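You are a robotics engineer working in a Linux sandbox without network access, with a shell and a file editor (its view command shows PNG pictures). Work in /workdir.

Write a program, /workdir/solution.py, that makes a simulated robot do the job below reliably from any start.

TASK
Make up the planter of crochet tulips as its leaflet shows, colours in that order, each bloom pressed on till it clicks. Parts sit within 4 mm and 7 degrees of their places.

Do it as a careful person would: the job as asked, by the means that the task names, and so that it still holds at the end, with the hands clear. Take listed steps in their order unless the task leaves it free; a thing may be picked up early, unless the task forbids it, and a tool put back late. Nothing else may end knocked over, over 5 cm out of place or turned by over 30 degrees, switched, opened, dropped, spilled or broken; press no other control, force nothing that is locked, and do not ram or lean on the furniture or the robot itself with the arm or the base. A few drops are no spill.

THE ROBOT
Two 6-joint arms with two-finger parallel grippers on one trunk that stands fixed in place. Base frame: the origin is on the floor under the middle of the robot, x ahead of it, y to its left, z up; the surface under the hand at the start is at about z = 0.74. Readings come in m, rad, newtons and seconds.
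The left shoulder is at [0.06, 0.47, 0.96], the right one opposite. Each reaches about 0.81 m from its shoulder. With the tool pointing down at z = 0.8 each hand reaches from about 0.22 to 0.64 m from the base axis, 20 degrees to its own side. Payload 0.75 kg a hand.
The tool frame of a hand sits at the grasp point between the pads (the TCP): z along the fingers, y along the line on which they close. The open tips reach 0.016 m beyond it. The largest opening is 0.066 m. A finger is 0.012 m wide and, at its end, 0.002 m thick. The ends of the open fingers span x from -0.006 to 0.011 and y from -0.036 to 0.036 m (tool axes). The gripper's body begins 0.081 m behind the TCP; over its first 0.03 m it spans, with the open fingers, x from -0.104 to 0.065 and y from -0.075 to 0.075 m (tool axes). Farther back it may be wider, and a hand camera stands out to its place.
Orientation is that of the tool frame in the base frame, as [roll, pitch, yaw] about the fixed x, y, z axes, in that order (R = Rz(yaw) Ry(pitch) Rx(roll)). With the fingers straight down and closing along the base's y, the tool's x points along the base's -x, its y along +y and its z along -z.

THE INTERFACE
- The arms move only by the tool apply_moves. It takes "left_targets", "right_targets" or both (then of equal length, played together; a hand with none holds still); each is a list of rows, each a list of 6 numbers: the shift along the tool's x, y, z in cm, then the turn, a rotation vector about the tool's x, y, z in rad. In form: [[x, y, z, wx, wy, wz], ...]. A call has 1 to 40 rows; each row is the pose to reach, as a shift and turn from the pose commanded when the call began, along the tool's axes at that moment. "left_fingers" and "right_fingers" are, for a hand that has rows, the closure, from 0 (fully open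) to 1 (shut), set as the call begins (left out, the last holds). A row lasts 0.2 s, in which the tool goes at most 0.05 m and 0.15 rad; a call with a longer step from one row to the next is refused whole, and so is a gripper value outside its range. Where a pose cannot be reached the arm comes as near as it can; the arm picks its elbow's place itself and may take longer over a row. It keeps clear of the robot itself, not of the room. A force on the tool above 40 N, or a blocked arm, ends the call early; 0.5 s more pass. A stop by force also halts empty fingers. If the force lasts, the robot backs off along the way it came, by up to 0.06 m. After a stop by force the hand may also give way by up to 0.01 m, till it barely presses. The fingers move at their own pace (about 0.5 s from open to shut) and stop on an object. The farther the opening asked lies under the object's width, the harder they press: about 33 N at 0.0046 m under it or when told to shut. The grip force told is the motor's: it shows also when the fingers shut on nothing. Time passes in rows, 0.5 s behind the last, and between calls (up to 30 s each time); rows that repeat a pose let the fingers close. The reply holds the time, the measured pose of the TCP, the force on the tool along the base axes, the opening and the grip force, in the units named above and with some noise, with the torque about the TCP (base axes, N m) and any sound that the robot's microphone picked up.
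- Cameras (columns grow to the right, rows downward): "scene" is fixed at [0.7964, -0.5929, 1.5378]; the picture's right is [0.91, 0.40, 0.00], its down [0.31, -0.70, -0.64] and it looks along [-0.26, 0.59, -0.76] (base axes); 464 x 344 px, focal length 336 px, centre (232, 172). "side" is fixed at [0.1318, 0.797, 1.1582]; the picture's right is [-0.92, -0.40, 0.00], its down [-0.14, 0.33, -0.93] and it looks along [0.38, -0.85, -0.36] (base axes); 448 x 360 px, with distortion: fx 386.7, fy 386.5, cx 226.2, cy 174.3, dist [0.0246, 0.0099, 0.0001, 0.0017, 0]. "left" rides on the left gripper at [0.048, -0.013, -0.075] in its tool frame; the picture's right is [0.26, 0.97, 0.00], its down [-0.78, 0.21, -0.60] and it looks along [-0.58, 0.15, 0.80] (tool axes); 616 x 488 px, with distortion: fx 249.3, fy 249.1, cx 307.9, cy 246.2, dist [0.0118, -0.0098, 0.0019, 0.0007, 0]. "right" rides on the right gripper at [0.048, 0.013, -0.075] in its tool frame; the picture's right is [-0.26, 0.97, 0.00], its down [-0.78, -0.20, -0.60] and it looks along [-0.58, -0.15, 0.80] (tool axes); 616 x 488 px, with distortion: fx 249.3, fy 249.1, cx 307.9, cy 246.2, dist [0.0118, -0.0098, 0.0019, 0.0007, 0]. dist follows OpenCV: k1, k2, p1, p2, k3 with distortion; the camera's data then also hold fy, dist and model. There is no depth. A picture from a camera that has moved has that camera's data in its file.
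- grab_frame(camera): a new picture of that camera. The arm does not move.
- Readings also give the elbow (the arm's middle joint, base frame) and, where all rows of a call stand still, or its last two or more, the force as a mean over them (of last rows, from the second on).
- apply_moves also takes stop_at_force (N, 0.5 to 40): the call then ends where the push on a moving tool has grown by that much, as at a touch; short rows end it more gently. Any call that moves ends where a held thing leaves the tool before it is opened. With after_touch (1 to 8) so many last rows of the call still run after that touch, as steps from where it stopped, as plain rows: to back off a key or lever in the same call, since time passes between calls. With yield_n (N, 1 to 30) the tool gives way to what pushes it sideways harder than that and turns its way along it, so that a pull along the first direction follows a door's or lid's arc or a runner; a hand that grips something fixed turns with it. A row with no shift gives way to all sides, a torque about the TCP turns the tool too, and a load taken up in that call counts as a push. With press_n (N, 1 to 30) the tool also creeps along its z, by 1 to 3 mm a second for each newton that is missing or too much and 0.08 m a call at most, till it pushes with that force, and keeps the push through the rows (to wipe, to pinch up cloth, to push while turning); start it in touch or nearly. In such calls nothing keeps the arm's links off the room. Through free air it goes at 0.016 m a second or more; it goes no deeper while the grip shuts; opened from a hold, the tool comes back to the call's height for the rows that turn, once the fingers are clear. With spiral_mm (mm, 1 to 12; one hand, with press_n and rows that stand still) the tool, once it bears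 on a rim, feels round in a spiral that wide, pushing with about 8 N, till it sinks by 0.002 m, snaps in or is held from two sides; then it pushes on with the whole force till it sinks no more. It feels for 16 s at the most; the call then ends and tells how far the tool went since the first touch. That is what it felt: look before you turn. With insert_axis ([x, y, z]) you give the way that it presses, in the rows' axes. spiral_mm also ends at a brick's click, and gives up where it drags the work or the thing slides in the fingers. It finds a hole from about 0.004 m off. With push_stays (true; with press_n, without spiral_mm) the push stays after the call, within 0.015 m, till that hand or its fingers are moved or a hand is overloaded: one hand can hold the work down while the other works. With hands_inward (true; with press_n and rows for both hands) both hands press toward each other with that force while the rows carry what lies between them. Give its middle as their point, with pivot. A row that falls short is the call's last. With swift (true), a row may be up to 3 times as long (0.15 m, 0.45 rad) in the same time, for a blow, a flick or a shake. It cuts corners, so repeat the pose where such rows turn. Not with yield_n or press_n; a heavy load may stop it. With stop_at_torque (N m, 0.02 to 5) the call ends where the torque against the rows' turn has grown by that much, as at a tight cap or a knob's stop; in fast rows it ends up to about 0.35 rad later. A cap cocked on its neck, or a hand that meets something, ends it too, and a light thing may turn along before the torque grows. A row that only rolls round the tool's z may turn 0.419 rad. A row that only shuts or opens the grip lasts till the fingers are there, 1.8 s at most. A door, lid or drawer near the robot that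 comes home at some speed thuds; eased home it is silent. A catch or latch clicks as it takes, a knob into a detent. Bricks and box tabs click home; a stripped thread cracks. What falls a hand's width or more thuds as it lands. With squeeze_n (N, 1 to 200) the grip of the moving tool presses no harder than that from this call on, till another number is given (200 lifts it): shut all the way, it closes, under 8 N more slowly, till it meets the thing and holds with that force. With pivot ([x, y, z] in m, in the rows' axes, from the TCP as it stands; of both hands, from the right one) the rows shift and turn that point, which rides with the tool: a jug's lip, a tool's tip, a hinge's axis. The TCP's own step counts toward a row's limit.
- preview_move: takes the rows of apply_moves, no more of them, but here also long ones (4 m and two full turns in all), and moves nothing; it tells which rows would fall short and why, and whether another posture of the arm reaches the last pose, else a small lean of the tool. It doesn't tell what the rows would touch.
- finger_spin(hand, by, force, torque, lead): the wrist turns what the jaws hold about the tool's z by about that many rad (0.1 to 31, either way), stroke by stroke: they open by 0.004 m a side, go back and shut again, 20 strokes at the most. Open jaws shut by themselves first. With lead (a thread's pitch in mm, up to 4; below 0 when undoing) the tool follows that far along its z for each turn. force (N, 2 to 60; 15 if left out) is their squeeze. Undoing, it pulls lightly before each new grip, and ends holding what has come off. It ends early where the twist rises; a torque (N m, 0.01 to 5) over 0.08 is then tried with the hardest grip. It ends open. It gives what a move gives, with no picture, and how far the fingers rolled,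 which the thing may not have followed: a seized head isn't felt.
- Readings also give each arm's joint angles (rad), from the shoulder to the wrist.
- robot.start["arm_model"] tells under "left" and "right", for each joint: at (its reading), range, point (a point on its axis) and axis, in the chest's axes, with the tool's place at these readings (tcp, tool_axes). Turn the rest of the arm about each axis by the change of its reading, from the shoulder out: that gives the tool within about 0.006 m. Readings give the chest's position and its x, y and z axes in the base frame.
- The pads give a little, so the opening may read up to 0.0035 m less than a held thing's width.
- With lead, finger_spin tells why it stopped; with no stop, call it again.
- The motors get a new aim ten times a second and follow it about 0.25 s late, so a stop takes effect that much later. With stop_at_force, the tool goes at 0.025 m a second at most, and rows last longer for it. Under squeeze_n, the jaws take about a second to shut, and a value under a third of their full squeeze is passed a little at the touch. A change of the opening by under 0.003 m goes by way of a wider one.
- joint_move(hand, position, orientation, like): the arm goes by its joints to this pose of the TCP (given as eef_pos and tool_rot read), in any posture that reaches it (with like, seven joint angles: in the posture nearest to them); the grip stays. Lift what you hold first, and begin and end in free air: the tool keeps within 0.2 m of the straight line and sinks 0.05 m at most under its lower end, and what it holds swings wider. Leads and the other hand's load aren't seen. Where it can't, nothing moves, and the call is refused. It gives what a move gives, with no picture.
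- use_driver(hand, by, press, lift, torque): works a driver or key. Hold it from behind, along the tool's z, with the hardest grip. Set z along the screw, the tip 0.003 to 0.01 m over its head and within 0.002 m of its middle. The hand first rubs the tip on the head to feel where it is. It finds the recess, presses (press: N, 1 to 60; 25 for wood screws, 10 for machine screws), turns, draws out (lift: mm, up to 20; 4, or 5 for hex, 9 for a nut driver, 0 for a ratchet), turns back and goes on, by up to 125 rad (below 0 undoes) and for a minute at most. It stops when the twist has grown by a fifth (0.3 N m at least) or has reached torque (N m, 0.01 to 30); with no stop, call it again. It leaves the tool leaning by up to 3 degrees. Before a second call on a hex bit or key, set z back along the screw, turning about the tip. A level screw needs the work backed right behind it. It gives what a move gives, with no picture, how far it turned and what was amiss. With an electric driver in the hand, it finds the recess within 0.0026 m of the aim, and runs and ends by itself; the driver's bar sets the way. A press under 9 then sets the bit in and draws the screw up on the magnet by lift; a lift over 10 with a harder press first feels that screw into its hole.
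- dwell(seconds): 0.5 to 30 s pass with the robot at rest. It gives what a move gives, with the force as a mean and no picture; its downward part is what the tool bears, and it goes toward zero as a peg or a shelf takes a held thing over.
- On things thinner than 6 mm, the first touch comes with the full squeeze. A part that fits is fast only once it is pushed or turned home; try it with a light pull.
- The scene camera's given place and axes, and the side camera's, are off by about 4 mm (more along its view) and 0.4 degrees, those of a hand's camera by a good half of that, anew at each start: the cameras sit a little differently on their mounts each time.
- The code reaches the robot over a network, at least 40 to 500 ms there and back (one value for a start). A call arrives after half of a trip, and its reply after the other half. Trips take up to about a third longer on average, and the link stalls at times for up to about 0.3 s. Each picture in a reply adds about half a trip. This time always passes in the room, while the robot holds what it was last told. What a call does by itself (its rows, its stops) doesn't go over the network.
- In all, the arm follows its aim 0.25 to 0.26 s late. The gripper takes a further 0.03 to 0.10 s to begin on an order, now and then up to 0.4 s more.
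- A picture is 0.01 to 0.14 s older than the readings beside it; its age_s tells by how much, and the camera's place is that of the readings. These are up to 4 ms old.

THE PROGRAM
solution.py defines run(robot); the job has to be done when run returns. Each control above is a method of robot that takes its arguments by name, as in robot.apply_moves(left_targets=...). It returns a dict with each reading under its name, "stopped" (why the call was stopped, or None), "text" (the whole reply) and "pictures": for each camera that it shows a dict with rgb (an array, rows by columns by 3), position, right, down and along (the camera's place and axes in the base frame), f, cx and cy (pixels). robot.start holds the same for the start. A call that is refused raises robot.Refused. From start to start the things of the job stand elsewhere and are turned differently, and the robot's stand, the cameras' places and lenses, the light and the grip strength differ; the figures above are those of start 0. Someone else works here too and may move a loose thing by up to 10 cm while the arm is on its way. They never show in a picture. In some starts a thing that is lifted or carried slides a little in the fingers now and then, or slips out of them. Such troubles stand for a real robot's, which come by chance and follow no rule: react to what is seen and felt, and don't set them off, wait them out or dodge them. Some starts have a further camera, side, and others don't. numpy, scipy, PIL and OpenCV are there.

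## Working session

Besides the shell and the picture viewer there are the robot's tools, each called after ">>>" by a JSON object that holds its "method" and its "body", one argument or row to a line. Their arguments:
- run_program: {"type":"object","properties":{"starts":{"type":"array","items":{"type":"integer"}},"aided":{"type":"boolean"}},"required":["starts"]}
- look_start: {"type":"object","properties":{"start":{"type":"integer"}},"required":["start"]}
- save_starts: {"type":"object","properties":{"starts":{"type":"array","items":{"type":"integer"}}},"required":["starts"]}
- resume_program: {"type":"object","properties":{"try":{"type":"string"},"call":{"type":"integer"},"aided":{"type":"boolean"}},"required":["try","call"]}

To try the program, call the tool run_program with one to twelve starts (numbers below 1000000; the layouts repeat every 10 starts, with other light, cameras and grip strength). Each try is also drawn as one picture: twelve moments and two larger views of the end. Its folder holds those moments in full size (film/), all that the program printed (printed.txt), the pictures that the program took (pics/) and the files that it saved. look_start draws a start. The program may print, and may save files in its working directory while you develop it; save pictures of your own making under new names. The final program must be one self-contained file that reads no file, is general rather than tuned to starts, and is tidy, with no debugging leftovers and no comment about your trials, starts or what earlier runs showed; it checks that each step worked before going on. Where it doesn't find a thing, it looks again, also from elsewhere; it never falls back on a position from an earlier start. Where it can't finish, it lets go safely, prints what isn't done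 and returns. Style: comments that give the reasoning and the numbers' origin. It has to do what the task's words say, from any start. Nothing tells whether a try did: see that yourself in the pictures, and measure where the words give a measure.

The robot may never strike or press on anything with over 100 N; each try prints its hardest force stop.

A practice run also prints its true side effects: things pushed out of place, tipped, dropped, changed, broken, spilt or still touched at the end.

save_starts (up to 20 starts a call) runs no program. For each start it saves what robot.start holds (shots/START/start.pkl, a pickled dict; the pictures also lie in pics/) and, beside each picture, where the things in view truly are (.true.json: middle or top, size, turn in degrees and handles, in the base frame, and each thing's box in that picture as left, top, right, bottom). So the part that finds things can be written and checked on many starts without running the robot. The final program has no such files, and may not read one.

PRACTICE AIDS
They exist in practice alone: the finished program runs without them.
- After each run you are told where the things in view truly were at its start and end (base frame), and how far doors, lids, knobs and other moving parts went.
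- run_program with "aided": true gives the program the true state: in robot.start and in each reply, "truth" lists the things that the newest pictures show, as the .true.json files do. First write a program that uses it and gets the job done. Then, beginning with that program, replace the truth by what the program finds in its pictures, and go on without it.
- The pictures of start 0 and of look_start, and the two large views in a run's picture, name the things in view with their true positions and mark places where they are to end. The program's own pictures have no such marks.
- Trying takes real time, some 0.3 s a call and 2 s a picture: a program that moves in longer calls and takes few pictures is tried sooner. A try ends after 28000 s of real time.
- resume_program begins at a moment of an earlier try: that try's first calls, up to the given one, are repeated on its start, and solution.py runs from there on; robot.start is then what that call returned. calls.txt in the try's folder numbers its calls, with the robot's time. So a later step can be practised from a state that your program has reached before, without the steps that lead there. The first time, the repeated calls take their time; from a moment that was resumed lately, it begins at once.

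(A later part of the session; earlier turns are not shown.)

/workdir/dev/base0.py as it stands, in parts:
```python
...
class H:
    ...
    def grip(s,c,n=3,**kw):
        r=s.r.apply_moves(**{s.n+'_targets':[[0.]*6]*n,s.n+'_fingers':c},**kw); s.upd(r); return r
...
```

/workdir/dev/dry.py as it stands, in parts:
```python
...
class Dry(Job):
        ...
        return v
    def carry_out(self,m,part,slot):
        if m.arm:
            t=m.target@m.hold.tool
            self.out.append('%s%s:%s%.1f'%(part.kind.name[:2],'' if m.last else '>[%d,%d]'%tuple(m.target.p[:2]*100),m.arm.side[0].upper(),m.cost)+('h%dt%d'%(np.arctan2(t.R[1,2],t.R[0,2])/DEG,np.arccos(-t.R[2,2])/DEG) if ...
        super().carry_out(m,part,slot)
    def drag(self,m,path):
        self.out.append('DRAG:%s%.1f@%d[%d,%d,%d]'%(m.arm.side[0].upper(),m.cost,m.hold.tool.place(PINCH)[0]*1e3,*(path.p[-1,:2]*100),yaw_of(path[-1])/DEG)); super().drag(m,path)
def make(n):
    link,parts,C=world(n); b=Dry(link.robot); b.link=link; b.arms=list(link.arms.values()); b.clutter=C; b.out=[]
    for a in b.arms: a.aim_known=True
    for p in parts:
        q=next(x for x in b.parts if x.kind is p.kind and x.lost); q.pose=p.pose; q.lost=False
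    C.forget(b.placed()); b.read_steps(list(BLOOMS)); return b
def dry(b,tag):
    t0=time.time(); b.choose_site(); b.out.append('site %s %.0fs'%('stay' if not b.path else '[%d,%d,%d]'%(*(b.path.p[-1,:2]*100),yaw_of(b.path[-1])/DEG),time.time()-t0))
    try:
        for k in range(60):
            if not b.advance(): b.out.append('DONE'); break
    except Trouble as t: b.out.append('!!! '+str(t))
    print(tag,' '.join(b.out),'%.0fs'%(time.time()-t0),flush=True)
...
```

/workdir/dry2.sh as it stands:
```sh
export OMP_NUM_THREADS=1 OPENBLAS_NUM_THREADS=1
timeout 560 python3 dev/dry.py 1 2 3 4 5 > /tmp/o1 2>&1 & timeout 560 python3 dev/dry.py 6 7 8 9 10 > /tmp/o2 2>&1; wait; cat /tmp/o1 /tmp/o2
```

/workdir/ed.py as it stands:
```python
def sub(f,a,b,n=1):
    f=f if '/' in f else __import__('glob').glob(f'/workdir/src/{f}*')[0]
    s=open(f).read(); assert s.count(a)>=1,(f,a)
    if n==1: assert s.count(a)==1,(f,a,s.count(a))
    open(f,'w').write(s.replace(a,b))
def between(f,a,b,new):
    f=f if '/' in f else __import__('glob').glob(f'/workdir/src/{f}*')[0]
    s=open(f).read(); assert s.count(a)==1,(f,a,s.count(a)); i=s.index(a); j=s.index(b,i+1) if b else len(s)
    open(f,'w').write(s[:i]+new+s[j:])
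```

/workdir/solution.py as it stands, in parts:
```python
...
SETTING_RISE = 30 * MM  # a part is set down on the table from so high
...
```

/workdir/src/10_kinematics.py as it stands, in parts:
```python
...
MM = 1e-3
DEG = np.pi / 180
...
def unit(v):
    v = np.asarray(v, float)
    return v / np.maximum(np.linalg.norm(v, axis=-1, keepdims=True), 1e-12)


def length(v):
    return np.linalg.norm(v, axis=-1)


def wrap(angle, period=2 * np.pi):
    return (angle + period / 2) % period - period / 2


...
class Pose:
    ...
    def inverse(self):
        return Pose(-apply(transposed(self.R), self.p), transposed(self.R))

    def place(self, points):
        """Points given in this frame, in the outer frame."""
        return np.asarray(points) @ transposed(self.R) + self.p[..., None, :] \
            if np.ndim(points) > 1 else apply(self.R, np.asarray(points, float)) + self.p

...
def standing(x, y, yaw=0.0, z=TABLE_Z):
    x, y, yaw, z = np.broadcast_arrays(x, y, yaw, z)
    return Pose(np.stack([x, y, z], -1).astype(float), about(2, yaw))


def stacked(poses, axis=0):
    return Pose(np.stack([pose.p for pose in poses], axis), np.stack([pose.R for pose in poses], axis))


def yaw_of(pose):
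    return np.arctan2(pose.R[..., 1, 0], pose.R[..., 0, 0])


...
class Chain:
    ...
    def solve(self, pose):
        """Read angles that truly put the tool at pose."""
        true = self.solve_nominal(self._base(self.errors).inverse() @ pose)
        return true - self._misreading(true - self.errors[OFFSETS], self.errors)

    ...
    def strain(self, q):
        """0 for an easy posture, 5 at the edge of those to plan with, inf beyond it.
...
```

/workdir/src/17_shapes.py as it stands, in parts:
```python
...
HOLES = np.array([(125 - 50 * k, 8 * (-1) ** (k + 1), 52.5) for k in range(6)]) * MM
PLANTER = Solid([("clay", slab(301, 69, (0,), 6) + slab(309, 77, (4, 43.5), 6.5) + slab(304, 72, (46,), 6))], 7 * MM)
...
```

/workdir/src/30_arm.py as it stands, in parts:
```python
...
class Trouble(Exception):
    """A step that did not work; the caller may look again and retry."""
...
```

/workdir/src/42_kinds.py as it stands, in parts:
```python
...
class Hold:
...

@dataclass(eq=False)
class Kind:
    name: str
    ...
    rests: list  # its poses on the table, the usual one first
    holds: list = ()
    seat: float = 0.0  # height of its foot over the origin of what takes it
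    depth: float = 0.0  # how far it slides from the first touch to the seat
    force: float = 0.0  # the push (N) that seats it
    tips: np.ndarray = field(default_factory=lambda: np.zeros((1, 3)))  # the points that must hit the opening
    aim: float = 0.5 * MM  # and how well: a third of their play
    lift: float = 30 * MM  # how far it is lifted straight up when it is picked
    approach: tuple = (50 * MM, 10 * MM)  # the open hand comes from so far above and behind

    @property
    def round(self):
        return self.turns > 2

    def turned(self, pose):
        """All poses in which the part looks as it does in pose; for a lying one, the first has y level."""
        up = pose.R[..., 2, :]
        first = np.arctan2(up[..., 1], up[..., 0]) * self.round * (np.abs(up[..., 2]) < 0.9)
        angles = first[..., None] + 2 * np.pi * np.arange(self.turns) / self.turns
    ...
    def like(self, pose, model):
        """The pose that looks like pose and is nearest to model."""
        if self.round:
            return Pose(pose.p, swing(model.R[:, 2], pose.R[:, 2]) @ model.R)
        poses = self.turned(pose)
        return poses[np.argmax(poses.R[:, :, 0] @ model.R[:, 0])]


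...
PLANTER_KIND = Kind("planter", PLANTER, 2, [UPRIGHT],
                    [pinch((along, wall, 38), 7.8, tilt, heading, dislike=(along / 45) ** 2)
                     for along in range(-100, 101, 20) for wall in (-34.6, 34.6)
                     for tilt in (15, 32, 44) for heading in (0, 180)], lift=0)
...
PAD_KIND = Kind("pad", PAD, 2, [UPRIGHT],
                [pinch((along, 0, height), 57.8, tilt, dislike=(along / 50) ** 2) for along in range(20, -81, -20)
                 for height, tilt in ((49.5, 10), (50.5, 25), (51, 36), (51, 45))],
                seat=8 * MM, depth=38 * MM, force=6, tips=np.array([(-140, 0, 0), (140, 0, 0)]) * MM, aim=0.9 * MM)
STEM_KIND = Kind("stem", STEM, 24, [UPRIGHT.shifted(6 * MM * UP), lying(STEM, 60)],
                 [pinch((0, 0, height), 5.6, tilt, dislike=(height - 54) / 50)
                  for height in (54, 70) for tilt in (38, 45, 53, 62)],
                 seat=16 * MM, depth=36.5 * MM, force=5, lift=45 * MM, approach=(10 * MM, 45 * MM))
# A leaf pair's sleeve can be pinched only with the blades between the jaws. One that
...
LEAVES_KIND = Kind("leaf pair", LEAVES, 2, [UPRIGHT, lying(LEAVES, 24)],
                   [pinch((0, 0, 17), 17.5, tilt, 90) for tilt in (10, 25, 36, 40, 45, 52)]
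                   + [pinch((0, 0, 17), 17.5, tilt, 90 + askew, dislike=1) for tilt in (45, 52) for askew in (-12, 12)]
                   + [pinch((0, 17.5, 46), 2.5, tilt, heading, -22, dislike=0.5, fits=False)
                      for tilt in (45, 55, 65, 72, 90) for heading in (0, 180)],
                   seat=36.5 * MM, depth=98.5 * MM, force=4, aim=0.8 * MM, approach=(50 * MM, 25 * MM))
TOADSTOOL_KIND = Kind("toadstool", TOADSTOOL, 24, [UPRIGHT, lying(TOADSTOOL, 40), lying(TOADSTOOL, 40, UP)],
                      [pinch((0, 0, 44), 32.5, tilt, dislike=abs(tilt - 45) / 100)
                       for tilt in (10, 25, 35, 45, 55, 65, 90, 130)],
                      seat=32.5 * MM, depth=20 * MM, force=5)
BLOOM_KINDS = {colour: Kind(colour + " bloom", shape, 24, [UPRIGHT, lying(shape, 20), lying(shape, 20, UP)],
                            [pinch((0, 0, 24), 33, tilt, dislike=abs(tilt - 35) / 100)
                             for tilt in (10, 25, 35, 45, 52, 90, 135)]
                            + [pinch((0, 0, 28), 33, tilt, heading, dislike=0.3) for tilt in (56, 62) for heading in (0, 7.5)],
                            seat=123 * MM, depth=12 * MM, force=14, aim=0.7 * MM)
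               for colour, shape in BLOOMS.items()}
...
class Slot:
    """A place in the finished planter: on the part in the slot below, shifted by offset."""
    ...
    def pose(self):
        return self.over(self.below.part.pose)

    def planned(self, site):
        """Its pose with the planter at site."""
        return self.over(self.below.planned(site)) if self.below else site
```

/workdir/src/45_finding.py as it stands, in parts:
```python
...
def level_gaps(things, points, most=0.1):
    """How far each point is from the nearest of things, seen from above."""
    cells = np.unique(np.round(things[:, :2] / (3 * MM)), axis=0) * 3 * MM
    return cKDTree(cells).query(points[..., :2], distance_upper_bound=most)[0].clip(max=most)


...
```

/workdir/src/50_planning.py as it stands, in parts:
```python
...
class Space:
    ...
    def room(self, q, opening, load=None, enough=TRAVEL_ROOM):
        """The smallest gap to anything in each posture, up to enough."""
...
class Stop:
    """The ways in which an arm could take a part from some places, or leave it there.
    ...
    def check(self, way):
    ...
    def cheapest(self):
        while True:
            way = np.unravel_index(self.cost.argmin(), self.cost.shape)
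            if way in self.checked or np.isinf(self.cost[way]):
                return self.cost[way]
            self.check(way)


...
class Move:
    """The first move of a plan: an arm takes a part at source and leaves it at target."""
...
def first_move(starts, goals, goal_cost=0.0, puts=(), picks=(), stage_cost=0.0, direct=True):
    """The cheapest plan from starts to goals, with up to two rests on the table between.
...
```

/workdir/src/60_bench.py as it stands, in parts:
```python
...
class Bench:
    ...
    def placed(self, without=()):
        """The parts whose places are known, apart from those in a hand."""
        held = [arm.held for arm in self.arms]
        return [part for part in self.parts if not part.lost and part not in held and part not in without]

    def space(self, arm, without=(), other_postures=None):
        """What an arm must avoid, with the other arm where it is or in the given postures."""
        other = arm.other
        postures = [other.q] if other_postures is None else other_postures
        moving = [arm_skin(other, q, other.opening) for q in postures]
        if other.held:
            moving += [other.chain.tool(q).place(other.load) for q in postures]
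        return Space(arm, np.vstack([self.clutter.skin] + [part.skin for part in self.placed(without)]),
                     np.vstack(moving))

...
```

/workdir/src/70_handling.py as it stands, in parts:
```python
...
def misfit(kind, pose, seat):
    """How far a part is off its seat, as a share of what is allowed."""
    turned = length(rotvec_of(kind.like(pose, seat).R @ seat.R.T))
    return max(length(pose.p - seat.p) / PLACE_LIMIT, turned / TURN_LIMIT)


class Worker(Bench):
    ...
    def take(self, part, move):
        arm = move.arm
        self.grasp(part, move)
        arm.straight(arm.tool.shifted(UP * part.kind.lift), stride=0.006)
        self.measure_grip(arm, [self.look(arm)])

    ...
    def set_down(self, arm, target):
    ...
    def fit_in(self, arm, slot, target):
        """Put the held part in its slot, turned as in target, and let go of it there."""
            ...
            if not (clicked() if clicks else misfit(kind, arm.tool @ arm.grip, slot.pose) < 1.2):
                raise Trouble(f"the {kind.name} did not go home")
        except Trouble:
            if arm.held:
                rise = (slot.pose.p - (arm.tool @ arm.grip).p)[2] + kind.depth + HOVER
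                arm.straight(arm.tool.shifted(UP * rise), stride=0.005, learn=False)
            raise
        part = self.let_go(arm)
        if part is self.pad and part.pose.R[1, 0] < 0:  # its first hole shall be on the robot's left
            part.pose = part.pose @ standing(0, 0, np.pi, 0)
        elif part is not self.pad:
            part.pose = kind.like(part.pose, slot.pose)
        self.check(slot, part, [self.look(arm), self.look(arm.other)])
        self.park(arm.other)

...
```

```bash
cd /workdir && export OMP_NUM_THREADS=1 OPENBLAS_NUM_THREADS=1 && cat > src/80_job.py <<'E'


# ----------------------------------------------------------------------------
# Deciding which part goes where next
# ----------------------------------------------------------------------------

CORRIDOR = 45 * MM  # beside the dragged planter, for the hand on its wall
SPINE = np.outer(np.linspace(-130, 130, 9), [1, 0, 0]) * MM  # the planter lies within PLANTER_RADIUS of these
PLANTER_RADIUS = 43 * MM


def drag_paths(start, sites, bend, count=13):
    """Poses on the ways from start to sites. The larger bend is, the later they go sideways."""
    share = np.linspace(0, 1, count)
    shift, turned = sites.p - start.p, wrap(yaw_of(sites) - yaw_of(start), np.pi)
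    return standing(start.p[0] + np.multiply.outer(shift[..., 0], share),
                    start.p[1] + np.multiply.outer(shift[..., 1], share ** bend),
                    yaw_of(start) + np.multiply.outer(turned, share))


def swept(part, paths):
    """Whether the planter, dragged along each of these paths, would come too close to a part."""
    gaps = level_gaps(part.skin, paths.place(SPINE)).min(-1)
    return gaps.min(-1) < np.minimum(PLANTER_RADIUS + CORRIDOR, gaps[..., 0] - 4 * MM)


class Planner(Worker):
    def __init__(self, robot):
        super().__init__(robot)
        self.root = Slot(PLANTER_KIND, part=self.planter)
        self.steps = []  # the leaflet's steps, each a list of slots
        self.path = None  # along which the planter is still to be dragged

    def lay_out(self, colours):
        """The leaflet's steps: pad, stems, leaves, blooms in these colours from the left, toadstool."""
        pad = Slot(PAD_KIND, self.root)
        stems = [Slot(STEM_KIND, pad, hole[:2]) for hole in HOLES[:5]]
        self.steps = [[pad], stems, [Slot(LEAVES_KIND, stem) for stem in stems],
                      [Slot(BLOOM_KINDS[colour], stem) for colour, stem in zip(colours, stems)],
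                      [Slot(TOADSTOOL_KIND, pad, HOLES[5, :2])]]

    @property
    def slots(self):
        return [slot for step in self.steps for slot in step]

    @property
    def site(self):
        """Where the planter is to be filled, with its first hole on the robot's left."""
        if self.pad.fitted:
            return self.pad.pose @ standing(0, 0, z=-PAD_KIND.seat)
        return leftward(self.path[-1] if self.path else self.planter.pose)

    def loose(self, kind=None):
        return [part for part in self.placed([self.planter, self.rack])
                if not part.fitted and kind in (None, part.kind)]

    def movable(self):
        """The loose parts that can stand about on the table."""
        return [part for part in self.loose() if part.kind is not STEM_KIND]

    def finished(self, site):
        """Points on the finished planter."""
        return np.vstack([slot.planned(site).place(slot.kind.shape.skin) for slot in [self.root] + self.slots])

    def spaces(self, without=(), extra=()):
        """Each arm's space, with the other arm parked."""
        return [self.space(arm, without, [arm.other.parked], extra) for arm in self.arms]

    def picking_costs(self, parts, planter):
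        """How hard it is to take each part with these points for the planter, and no loose part in the way."""
        spaces = self.spaces([part for part in self.parts if part is not self.rack], [planter])
        return np.array([min(Stop(space, part.kind, part.pose[None], part.kind.holds).cheapest() for space in spaces)
                         for part in parts])

    def choose_site(self):
        """Find the place for the planter at which the job is easiest, and the way there.

        Where it stands, an arm seldom reaches both a part and that part's hole.
        """
        start, parts = self.planter.pose, self.movable()
        x, y, turned = np.mgrid[0.3:0.62:0.02, -0.16:0.2:0.02, -45:46:15].reshape(3, -1)
        turned = np.r_[0, turned] * DEG
        sites = leftward(standing(np.r_[start.p[0], x], np.r_[start.p[1], y], yaw_of(start) + turned))
        fixed = np.vstack([self.clutter.skin, self.rack.skin])
        rest = np.array([part.kind.resting_cost for part in parts])
        bends, costs, before = (1, 3, 8), [], self.picking_costs(parts, self.planter.skin)
        for bend in bends:
            paths = drag_paths(start, sites, bend)
            gaps = level_gaps(fixed, paths.place(SPINE)).min(-1) - PLANTER_RADIUS
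            free = gaps.min(1) > np.minimum(15 * MM, gaps[:, 0] - 2 * MM)
            cost = np.where(free, 0.1 * bend + 2 * np.clip(1 - gaps[:, -1] / (50 * MM), 0, 1), np.inf)
            for part, price in zip(parts, np.where(np.isfinite(before), rest, 30)):
                cost[free] += price * swept(part, paths[free])
            costs.append(cost)
        cost = np.min(costs, axis=0) + 8 * length(sites.p - start.p) + 4 * np.abs(turned)
        cost[1:] += 2  # for dragging it at all
        free = np.flatnonzero(np.isfinite(cost))
        for slot in self.slots:
            cost[free] += self.fitting_cost(slot, sites[free])
        # What it costs to take the parts past the planter is slow to work out, so only the best sites get it.
        cost += self.picking_costs(parts, np.zeros((0, 3))).clip(max=30).sum()
        least, known = self.picking_costs(parts, np.zeros((0, 3))).clip(max=30), set()
        while cost.argmin() not in known:
            best = cost.argmin()
            known.add(best)
            if len(known) > 25:
                cost[np.setdiff1d(free, list(known))] = np.inf
            early = np.minimum(before, self.picking_costs(parts, sites[best].place(PLANTER.skin))) + rest
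            cost[best] += (np.minimum(self.picking_costs(parts, self.finished(sites[best])), early).clip(max=30) - least).sum()
        best = cost.argmin()
        self.path = drag_paths(start, sites[best], bends[np.argmin(costs, axis=0)[best]]) if best else None

    def fitting_cost(self, slot, sites):
        """The arms' strain in filling a slot with the planter at each site, with a rest on the way if need be."""
        kind, costs = slot.kind, []
        holds = [hold for hold in kind.holds if hold.fits and hold.tilt == 45 and (kind is PAD_KIND or hold.dislike < 0.3)]
        dislike = np.array([hold.dislike for hold in holds])
        for space in self.spaces():
            goal = Stop(space, kind, slot.planned(sites), holds, kind.depth + HOVER).strain + dislike
            if kind is TOADSTOOL_KIND:  # the flowers beside it leave room only for a hand that comes from across
                goal = goal[:, [5, 6, 7, 17, 18, 19]]
            starts = Stop(space, kind, stacked([part.pose for part in self.loose(kind)]), holds).strain.min(1)
            costs.append((goal.min(1) + np.minimum(starts.min(0), kind.resting_cost)).min(1))
        return np.minimum(np.min(costs, axis=0), 30)

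    def in_the_way(self):
        """The parts that the planter would run into, or that its flowers would put out of reach."""
        parts = [part for part in self.movable() if part is not self.pad]
        now, later = (self.picking_costs(parts, skin) for skin in (self.planter.skin, self.finished(self.site)))
        shut_in = [part for part, cost, then in zip(parts, now, later) if cost + part.kind.resting_cost < then]
        return [part for part in self.movable() if part in shut_in or self.path and swept(part, self.path)]

    def plan_drag(self):
        """The move that takes the planter farthest along its path, and that stretch of the path."""
        start, holds, spaces = self.planter.pose, PLANTER_KIND.holds, self.spaces([self.planter])
        path = self.path[min(length(self.path.p - start.p).argmin(), len(self.path.p) - 3):]
        share = np.linspace(0, 1, len(path.p))
        # The way begins where the planter truly is, and joins the planned one at its end.
        first = PLANTER_KIND.like(start, path[0])
        path = standing(*(path.p + np.outer(1 - share, first.p - path[0].p)).T[:2],
                        yaw_of(path) + (1 - share) * wrap(yaw_of(first) - yaw_of(path[0])))
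        starts, ends = ([Stop(space, PLANTER_KIND, poses, holds, rise) for space in spaces]
                        for poses, rise in ((path[:1], None), (path[2:], 0)))
        for stop in starts + ends:
            stop.cost[:, 1] = np.inf  # it can't be turned end for end
        while True:
            move = first_move(starts, ends, goal_cost=6 * (1 - share[2:]) + 2 * (share[2:] < 1))
            if not move.arm:
                raise Trouble("no hand can drag the planter")
            stretch, side = path[:length(path.p - move.target.p).argmin() + 1], self.arms.index(move.arm)
            q = move.arm.chain.solve(stretch @ move.hold.tool)
            free = (spaces[side].room(q, move.hold.width) > 5 * MM) & np.isfinite(move.arm.chain.strain(q))
            if free.all():
                return move, stretch
            ends[side].cost[max(free.argmin() - 2, 0):, :, holds.index(move.hold)] = np.inf

    def resting_places(self, part):
        """Free places on the table for a part, and what speaks against each."""
        kind, random = part.kind, np.random.default_rng(0)
        upright = part.pose.R[2, 2] > 0.9
        # A toadstool stands only on its point, and a stem not at all; all else is best left standing.
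        rests = kind.rests[1:2] if kind in (TOADSTOOL_KIND, STEM_KIND) else kind.rests[:1 if upright else 2]
        x, y, yaw = random.uniform((0.2, -0.42, 0), (0.66, 0.6, 2 * np.pi), (1500 if kind.round else 6000, 3)).T
        places = standing(x, y, yaw) @ stacked(rests)[random.integers(len(rests), size=len(x))]
        things = [self.clutter.skin] + [other.skin for other in self.placed([part])]
        for other in self.loose():  # the hand comes to a far part low over the table
            way = min((arm.chain.shoulder - other.pose.p for arm in self.arms), key=length) * [1, 1, 0]
            if other is not part and length(way) > 0.55:
                things.append(other.pose.p + np.outer(np.linspace(0, length(way) - 0.55, 20), unit(way)))
        skin = kind.shape.skin
        footprints = places.place(np.vstack([skin[random.choice(len(skin), 60)], kind.shape.corners[::7]]))
        gaps = level_gaps(np.vstack(things), footprints).min(1)
        if self.path:
            spines = self.path.place(SPINE).reshape(-1, 3)
            gaps = np.minimum(gaps, level_gaps(spines, footprints, 0.2).min(1) - PLANTER_RADIUS - CORRIDOR)
        free = gaps > 12 * MM
        cost = kind.resting_cost + 2 * np.clip(1 - gaps / (60 * MM), 0, 1) ** 2 + 2 * length(places.p - part.pose.p)
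        best = np.flatnonzero(free)[np.argsort(cost[free])][:700 if kind.round else 2500]
        return places[best], cost[best]

    def plan(self, parts, slot):
        """The best first move toward filling a slot with one of these parts, and that part."""
        for rests in (False, True):
            move, part = min([(self.plan_part(part, slot, rests), part) for part in parts], key=lambda pair: pair[0].cost)
            if move.cost < 2 * slot.kind.resting_cost:
                break
        return move, part

    def plan_aside(self, parts):
        """The best move that takes one of these parts to a place where it can wait, and that part."""
        moves = [(self.plan_part(part, self.open_slots(part.kind)[0], True, early=True), part) for part in parts]
        return min(moves, key=lambda pair: pair[0].cost)

    def plan_part(self, part, slot, rests, early=False):
        """The first move toward a slot, with rests on the table if allowed.

        A part that is moved early must rest, and at a place where it can be had when its turn has come.
        """
        kind, holds = part.kind, list(part.kind.holds)
        now = later = self.spaces([part])
        if early:
            planter = self.site.place(PLANTER.skin) if part is self.pad else self.finished(self.site)
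            later = self.spaces([part, self.planter, self.pad], [planter])
        holder = next((arm for arm in self.arms if arm.held is part), None)
        if holder:
            holds.append(Hold(holder.grip.inverse(), holder.hold.width, fits=holder.hold.fits))
        seat = slot.planned(self.site) if early else slot.pose
        starts = [Stop(space, kind, part.pose[None], holds) for space in now]
        goals = [Stop(space, kind, seat[None], holds, kind.depth + HOVER) for space in now]
        for start, goal in zip(starts, goals):
            goal.cost[..., [not hold.fits for hold in holds]] = np.inf
            if early:
                goal.checked = set(np.ndindex(goal.cost.shape))
            if holder:
                start.cost[:], start.checked = np.inf, {(0, 0, len(holds) - 1)}
                start.cost[0, 0, -1] = 0 if start.arm is holder else np.inf
        places, cost = self.resting_places(part) if rests else (None, [])
        if not len(cost):
            return Move() if early else first_move(starts, goals)
        puts = [Stop(space, kind, places, holds, SETTING_RISE) for space in now]
        picks = [Stop(space, kind, places, holds) for space in later]
        for pick in picks:
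            pick.cost[..., len(kind.holds):] = np.inf
        return first_move(starts, goals, 0.0, puts, picks, cost, direct=not early)

    def open_slots(self, kind):
        """A kind's empty slots, in an order that keeps the filled ones out of the hand's way."""
        slots = [slot for slot in self.slots if slot.kind is kind and not slot.part]
        shoulder, site = self.arms[int(self.rack.pose.p[1] < 0)].chain.shoulder, self.site
        if kind is LEAVES_KIND:  # the far row first, since the hand comes from across
            ahead = site.R[:, 1] * np.sign(site.R[:, 1] @ (site.p - shoulder))
            return sorted(slots, key=lambda slot: -round(ahead @ (slot.planned(site).p - site.p) / (8 * MM)))
        return sorted(slots, key=lambda slot: -length(slot.planned(site).p - shoulder))
E
cat > src/85_run.py <<'E'


# ----------------------------------------------------------------------------
# The job
# ----------------------------------------------------------------------------

class Job(Planner):
    def carry_out(self, move, part, slot=None):
        if not move.arm:
            raise Trouble(f"there is no way to move the {part.kind.name}")
        if move.arm.held is not part:
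            self.take(part, move)
        if move.last:
            self.fit_in(move.arm, slot, move.target)
        else:
            self.set_down(move.arm, move.target)

    def prepare(self):
        """Make one move toward having the planter at its site and room around it. Returns whether one was needed."""
        in_the_way = self.in_the_way()
        if in_the_way:
            move, part = self.plan_aside(in_the_way)
            if move.arm or self.path and any(swept(part, self.path) for part in in_the_way):
                self.carry_out(move, part)
                return True
        if self.path and misfit(PLANTER_KIND, self.planter.pose, self.path[-1]) < 5:
            self.path = None
        if self.path:
            self.drag(*self.plan_drag())
        return bool(self.path)

    def fill(self, step):
        """Make one move toward filling a step's slots."""
        kinds = dict.fromkeys(slot.kind for slot in step if not slot.part)
        for slot in [slot for kind in kinds for slot in self.open_slots(kind)]:
            move, part = self.plan(self.loose(slot.kind), slot)
            if move.arm:
                return self.carry_out(move, part, slot)
        # Other parts stand too close to these.
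        wanted = np.array([part.pose.p for kind in kinds for part in self.loose(kind)])
        gaps = {part: level_gaps(part.skin, wanted, 0.15).min() for part in self.movable() if part.kind not in kinds}
        for neighbour in sorted(gaps, key=gaps.get):
            move = self.plan_aside([neighbour])[0] if gaps[neighbour] < 0.15 else Move()
            if move.arm:
                return self.carry_out(move, neighbour)
        raise Trouble(f"there is no way to fit the {part.kind.name}")

    def advance(self):
        """Make the next move. Returns whether anything was left to do."""
        step = next((step for step in self.steps if not all(slot.part for slot in step)), None)
        held = next((arm.held for arm in self.arms if arm.held), None)
        if held and not self.path and held.kind in [slot.kind for slot in step]:
            slot = self.open_slots(held.kind)[0]
            self.carry_out(*self.plan([held], slot), slot)
        elif held:
            self.carry_out(*self.plan_aside([held]))
        elif step and (self.pad.fitted or not self.prepare()):
            self.fill(step)
        return bool(step)
E
python3 - <<'E'
from ed import *
sub('60','def space(self, arm, without=(), other_postures=None):','def space(self, arm, without=(), other_postures=None, extra=()):')
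sub('60','np.vstack([self.clutter.skin] + [part.skin for part in self.placed(without)]),','np.vstack([self.clutter.skin, *extra] + [part.skin for part in self.placed(without)]),')
sub('42','''    approach: tuple = (50 * MM, 10 * MM)  # the open hand comes from so far above and behind
''','''    approach: tuple = (50 * MM, 10 * MM)  # the open hand comes from so far above and behind
    resting_cost: float = 2.5  # a rest on the table is worth avoiding as much as a strained posture
''')
sub('42','lift=45 * MM, approach=(10 * MM, 45 * MM))','lift=45 * MM, approach=(10 * MM, 45 * MM), resting_cost=12)')
sub('42','seat=32.5 * MM, depth=20 * MM, force=5)','seat=32.5 * MM, depth=20 * MM, force=5, resting_cost=5)')
sub('42','''@dataclass(eq=False)
class Part:''','''def leftward(pose):
    """The planter or the pad turned end for end if need be, so that its first hole is on the robot's left."""
    return pose @ standing(0, 0, np.pi * (pose.R[..., 1, 0] < 0), 0)


@dataclass(eq=False)
class Part:''')
between('70','        if part is self.pad and part.pose.R[1, 0] < 0:','        self.check(slot, part','''        part.pose = leftward(part.pose) if part is self.pad else kind.like(part.pose, slot.pose)
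''')
sub('dev/dry.py','b.read_steps','b.lay_out')
sub('dev/dry.py','def carry_out(self,m,part,slot):','def carry_out(self,m,part,slot=None):')
E
sh dry2.sh
```

```text
1 site [56,7,85] 9s pa>[29,10]:L3.2 DRAG:L0.8@20[56,7,85] pa:L3.8 (22,90) st:L0.4 (21,87) st:L0.3 (17,102) st:L0.3 (21,87) st:L0.3 (21,102) st:L0.3 (26,102) le:L2.1 (26,72) le:L2.0 (21,86) le:L2.6 (26,57) le:L3.8 (26,86) le>[65,48]:L5.7 le:L2.2 (26,87) re>[34,-10]:R3.2 re:L0.0 (26,101) ye:L0.1 (26,56) pu:L0.9 (26,57) wh:R0.4 (17,136) pi:R0.2 (21,91) to:R0.1 (21,91) DONE 28s
2 site [38,4,177] 12s pa>[40,-14]:R2.7 re>[37,36]:L4.3 DRAG:L0.0@0[38,4,177] pa:R2.5 (22,105) st:L0.3 (21,86) st:L0.3 (17,116) st:L0.3 (21,116) st:L0.3 (17,116) st:L0.3 (21,116) le:L2.1 (21,131) le:L2.4 (21,132) le:L4.1 (26,120) le>[64,16]:L5.4 le:L2.1 (21,131) le>[64,49]:L5.5 le:L2.2 (21,131) re:L0.0 (21,108) ye:R0.6 (21,116) pu:R0.3 (17,121) wh:R0.1 (21,93) pi:R3.1 (17,108) to:L1.2 (26,117) DONE 41s
3 site stay 6s pa:L4.1 (22,101) st:L0.4 (21,84) st:L0.3 (26,84) st:L0.3 (21,99) st:L0.3 (21,98) st:L0.3 (26,98) le>[44,48]:L5.4 le:L2.4 (26,53) le:L1.9 (26,69) le>[39,57]:L5.6 le:L2.5 (26,54) le>[64,54]:L5.8 le:L2.2 (26,67) le>[64,49]:L6.6 le:L2.2 (26,54) re:L0.0 (26,98) ye>[48,-2]:R4.6 ye:L0.1 (26,39) pu>[39,-11]:R3.5 pu:L0.7 (26,46) wh>[47,-5]:R3.1 wh:L0.4 (26,54) pi:R2.2 (26,71) to:L1.7 (21,84) DONE 46s
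4 site [50,10,80] 49s pi>[35,-15]:R3.0 ye>[24,7]:L3.1 DRAG:L0.0@0[50,10,80] re>[25,20]:L7.3 pa:L2.4 (22,100) st:L0.3 (17,104) st:L0.3 (21,88) st:L0.3 (21,103) st:L0.3 (21,103) st:L0.3 (21,118) le:L2.4 (26,74) le:L2.2 (17,89) le:L2.3 (17,104) le:L2.0 (26,72) le>[65,48]:L5.9 le:L2.1 (21,103) re:L0.0 (26,118) ye:L0.0 (26,43) pu:R1.1 (17,88) wh:R0.2 (17,118) pi:R0.1 (17,103) to:L0.3 (17,89) DONE 89s
5 site [52,-1,73] 4s pa>[26,6]:R3.5 DRAG:R0.7@-20[52,-1,73] pa:R2.6 (22,93) st:L0.5 (17,100) st:L0.3 (17,115) st:L0.3 (21,85) st:L0.3 (21,85) st:L0.3 (21,85) le:L2.1 (21,84) le:L2.2 (21,115) le>[25,14]:L5.3 le:R2.1 (21,65) le>[62,35]:L5.3 le:L2.2 (21,84) le>[60,31]:L6.3 le:L2.2 (21,115) re:R2.0 (17,102) ye:L0.2 (17,100) pu:R0.1 (21,94) wh:R0.0 (21,124) pi:R0.0 (17,109) to:R0.3 (17,110) DONE 30s
6 site [46,-4,67] 5s pi>[23,-9]:R2.8 pa>[40,-41]:R3.6 DRAG:R0.7@0[46,-4,67] pa:R5.0 (22,91) st:L0.4 (17,105) st:L0.3 (21,90) st:L0.3 (21,89) st:L0.3 (21,89) st:L0.3 (21,89) le:L2.0 (21,89) le:L1.8 (21,134) le:L3.3 (26,119) le:L2.3 (17,104) le>[62,34]:L5.8 le:L2.2 (17,134) re:R0.4 (17,104) ye:R0.1 (21,88) pu:R0.0 (21,103) wh:R0.0 (21,103) pi:R0.0 (17,118) to:L1.1 (17,90) DONE 28s
7 site [30,-1,75] 8s ye>[33,-32]:R2.8 pa>[35,-40]:R3.8 DRAG:R1.5@-20[30,-1,75] pa:R2.5 (27,96) st:L0.3 (21,97) st:L0.3 (21,97) st:L0.3 (21,97) st:L0.3 (21,97) st:L0.3 (21,111) le:L1.8 (21,143) le:L3.5 (26,40) le>[47,0]:L5.9 le:R2.0 (21,143) le:L4.0 (26,124) le>[62,31]:L9.1 le:L2.2 (21,126) re:R0.0 (21,97) ye:R0.0 (17,112) pu:R0.5 (17,98) wh:R0.0 (17,112) pi:R0.0 (17,112) to>[44,-11]:L9.1 to:R1.1 (21,128) DONE 41s
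8 site [30,-1,81] 30s ye>[34,-31]:R2.8 pi>[53,-35]:R3.3 pa>[64,49]:L3.5 DRAG:R0.5@0[30,-1,81] pa:L2.6 (27,87) st:L0.3 (21,104) st:L0.3 (21,104) st:L0.3 (21,104) st:L0.3 (21,104) st:L0.3 (26,89) le:L1.6 (26,135) le:L2.1 (21,120) le:L4.6 (21,135) le:L2.1 (21,119) le:L3.0 (26,116) re:R0.3 (17,116) ye:R0.0 (17,116) pu:L6.3 (17,106) wh:R0.0 (17,116) pi:R0.0 (17,116) to>[44,-11]:L8.6 to:R1.1 (21,132) DONE 64s
9 site [30,6,74] 51s pi>[32,-22]:R3.0 pa>[29,47]:L3.3 DRAG:L0.0@0[30,6,74] pa:L2.3 (34,83) st:L0.3 (21,97) st:L0.3 (21,97) st:L0.3 (21,97) st:L0.3 (21,97) st:L0.3 (21,97) le:L1.9 (21,127) le:L1.9 (21,143) le:L2.7 (21,127) le:L2.3 (21,126) le>[64,41]:L6.3 le:L2.2 (21,126) re:R0.4 (17,112) ye:R0.1 (17,112) pu:R3.3 (17,105) wh:R0.0 (17,112) pi:R0.0 (17,112) to>[42,11]:L7.4 to:R1.0 (21,97) DONE 79s
10 site [34,-8,56] 7s ye>[45,-32]:R2.7 wh>[34,-35]:R2.7 pa>[26,18]:L3.3 DRAG:L1.3@20[34,-8,56] pa:L2.9 (27,83) st:L0.3 (21,108) st:L0.3 (26,86) st:L0.3 (21,101) st:L0.3 (21,101) st:L0.3 (21,86) le:L2.4 (21,131) le:L2.2 (21,131) le:L2.2 (21,131) le:L2.5 (21,130) le>[64,34]:L5.8 le:L2.1 (21,131) re:R0.0 (21,92) ye:R0.0 (21,92) pu:R0.0 (21,92) wh:R0.0 (21,92) pi:R0.0 (21,92) to:R0.4 (26,108) DONE 36s
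```

```bash
cd /workdir && df -h . | tail -1; du -sh runs; ls runs | tail -5; ls runs/037_start1 runs/037_start1/pics | head -50; tail -5 runs/037_start1/calls.txt; free -m
```

```text
/dev/vda        252G  3.2G   78G   4% /
1.4G	runs
033_start9
034_start1
035_start1
036_start1
037_start1
runs/037_start1:
calls.txt
ck124.pkl
film
film.png
log.txt
pics
printed.txt
solution.py
views.pkl

runs/037_start1/pics:
089_left.json
089_left.png
095_left.json
095_left.png
099_left.json
099_left.png
109_left.json
109_left.png
114_left.json
114_left.png
120_left.json
120_left.png
122_left.json
122_left.png
130_left.json
130_left.png
131_left.json
131_left.png
132_left.json
132_left.png
136_left.json
136_left.png
142_left.json
142_left.png
145_left.json
145_left.png
152_left.json
152_left.png
156_left.json
156_left.png
165_left.json
165_left.png
168_left.json
168_left.png
171_left.json
171_left.png
137 252.1 s apply_moves
138 252.1 s grab_frame
139 254.0 s apply_moves
140 257.1 s apply_moves
141 257.2 s grab_frame
               total        used        free      shared  buff/cache   available
Mem:            3984         301        3430          13         475        3682
Swap:              0           0           0
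```

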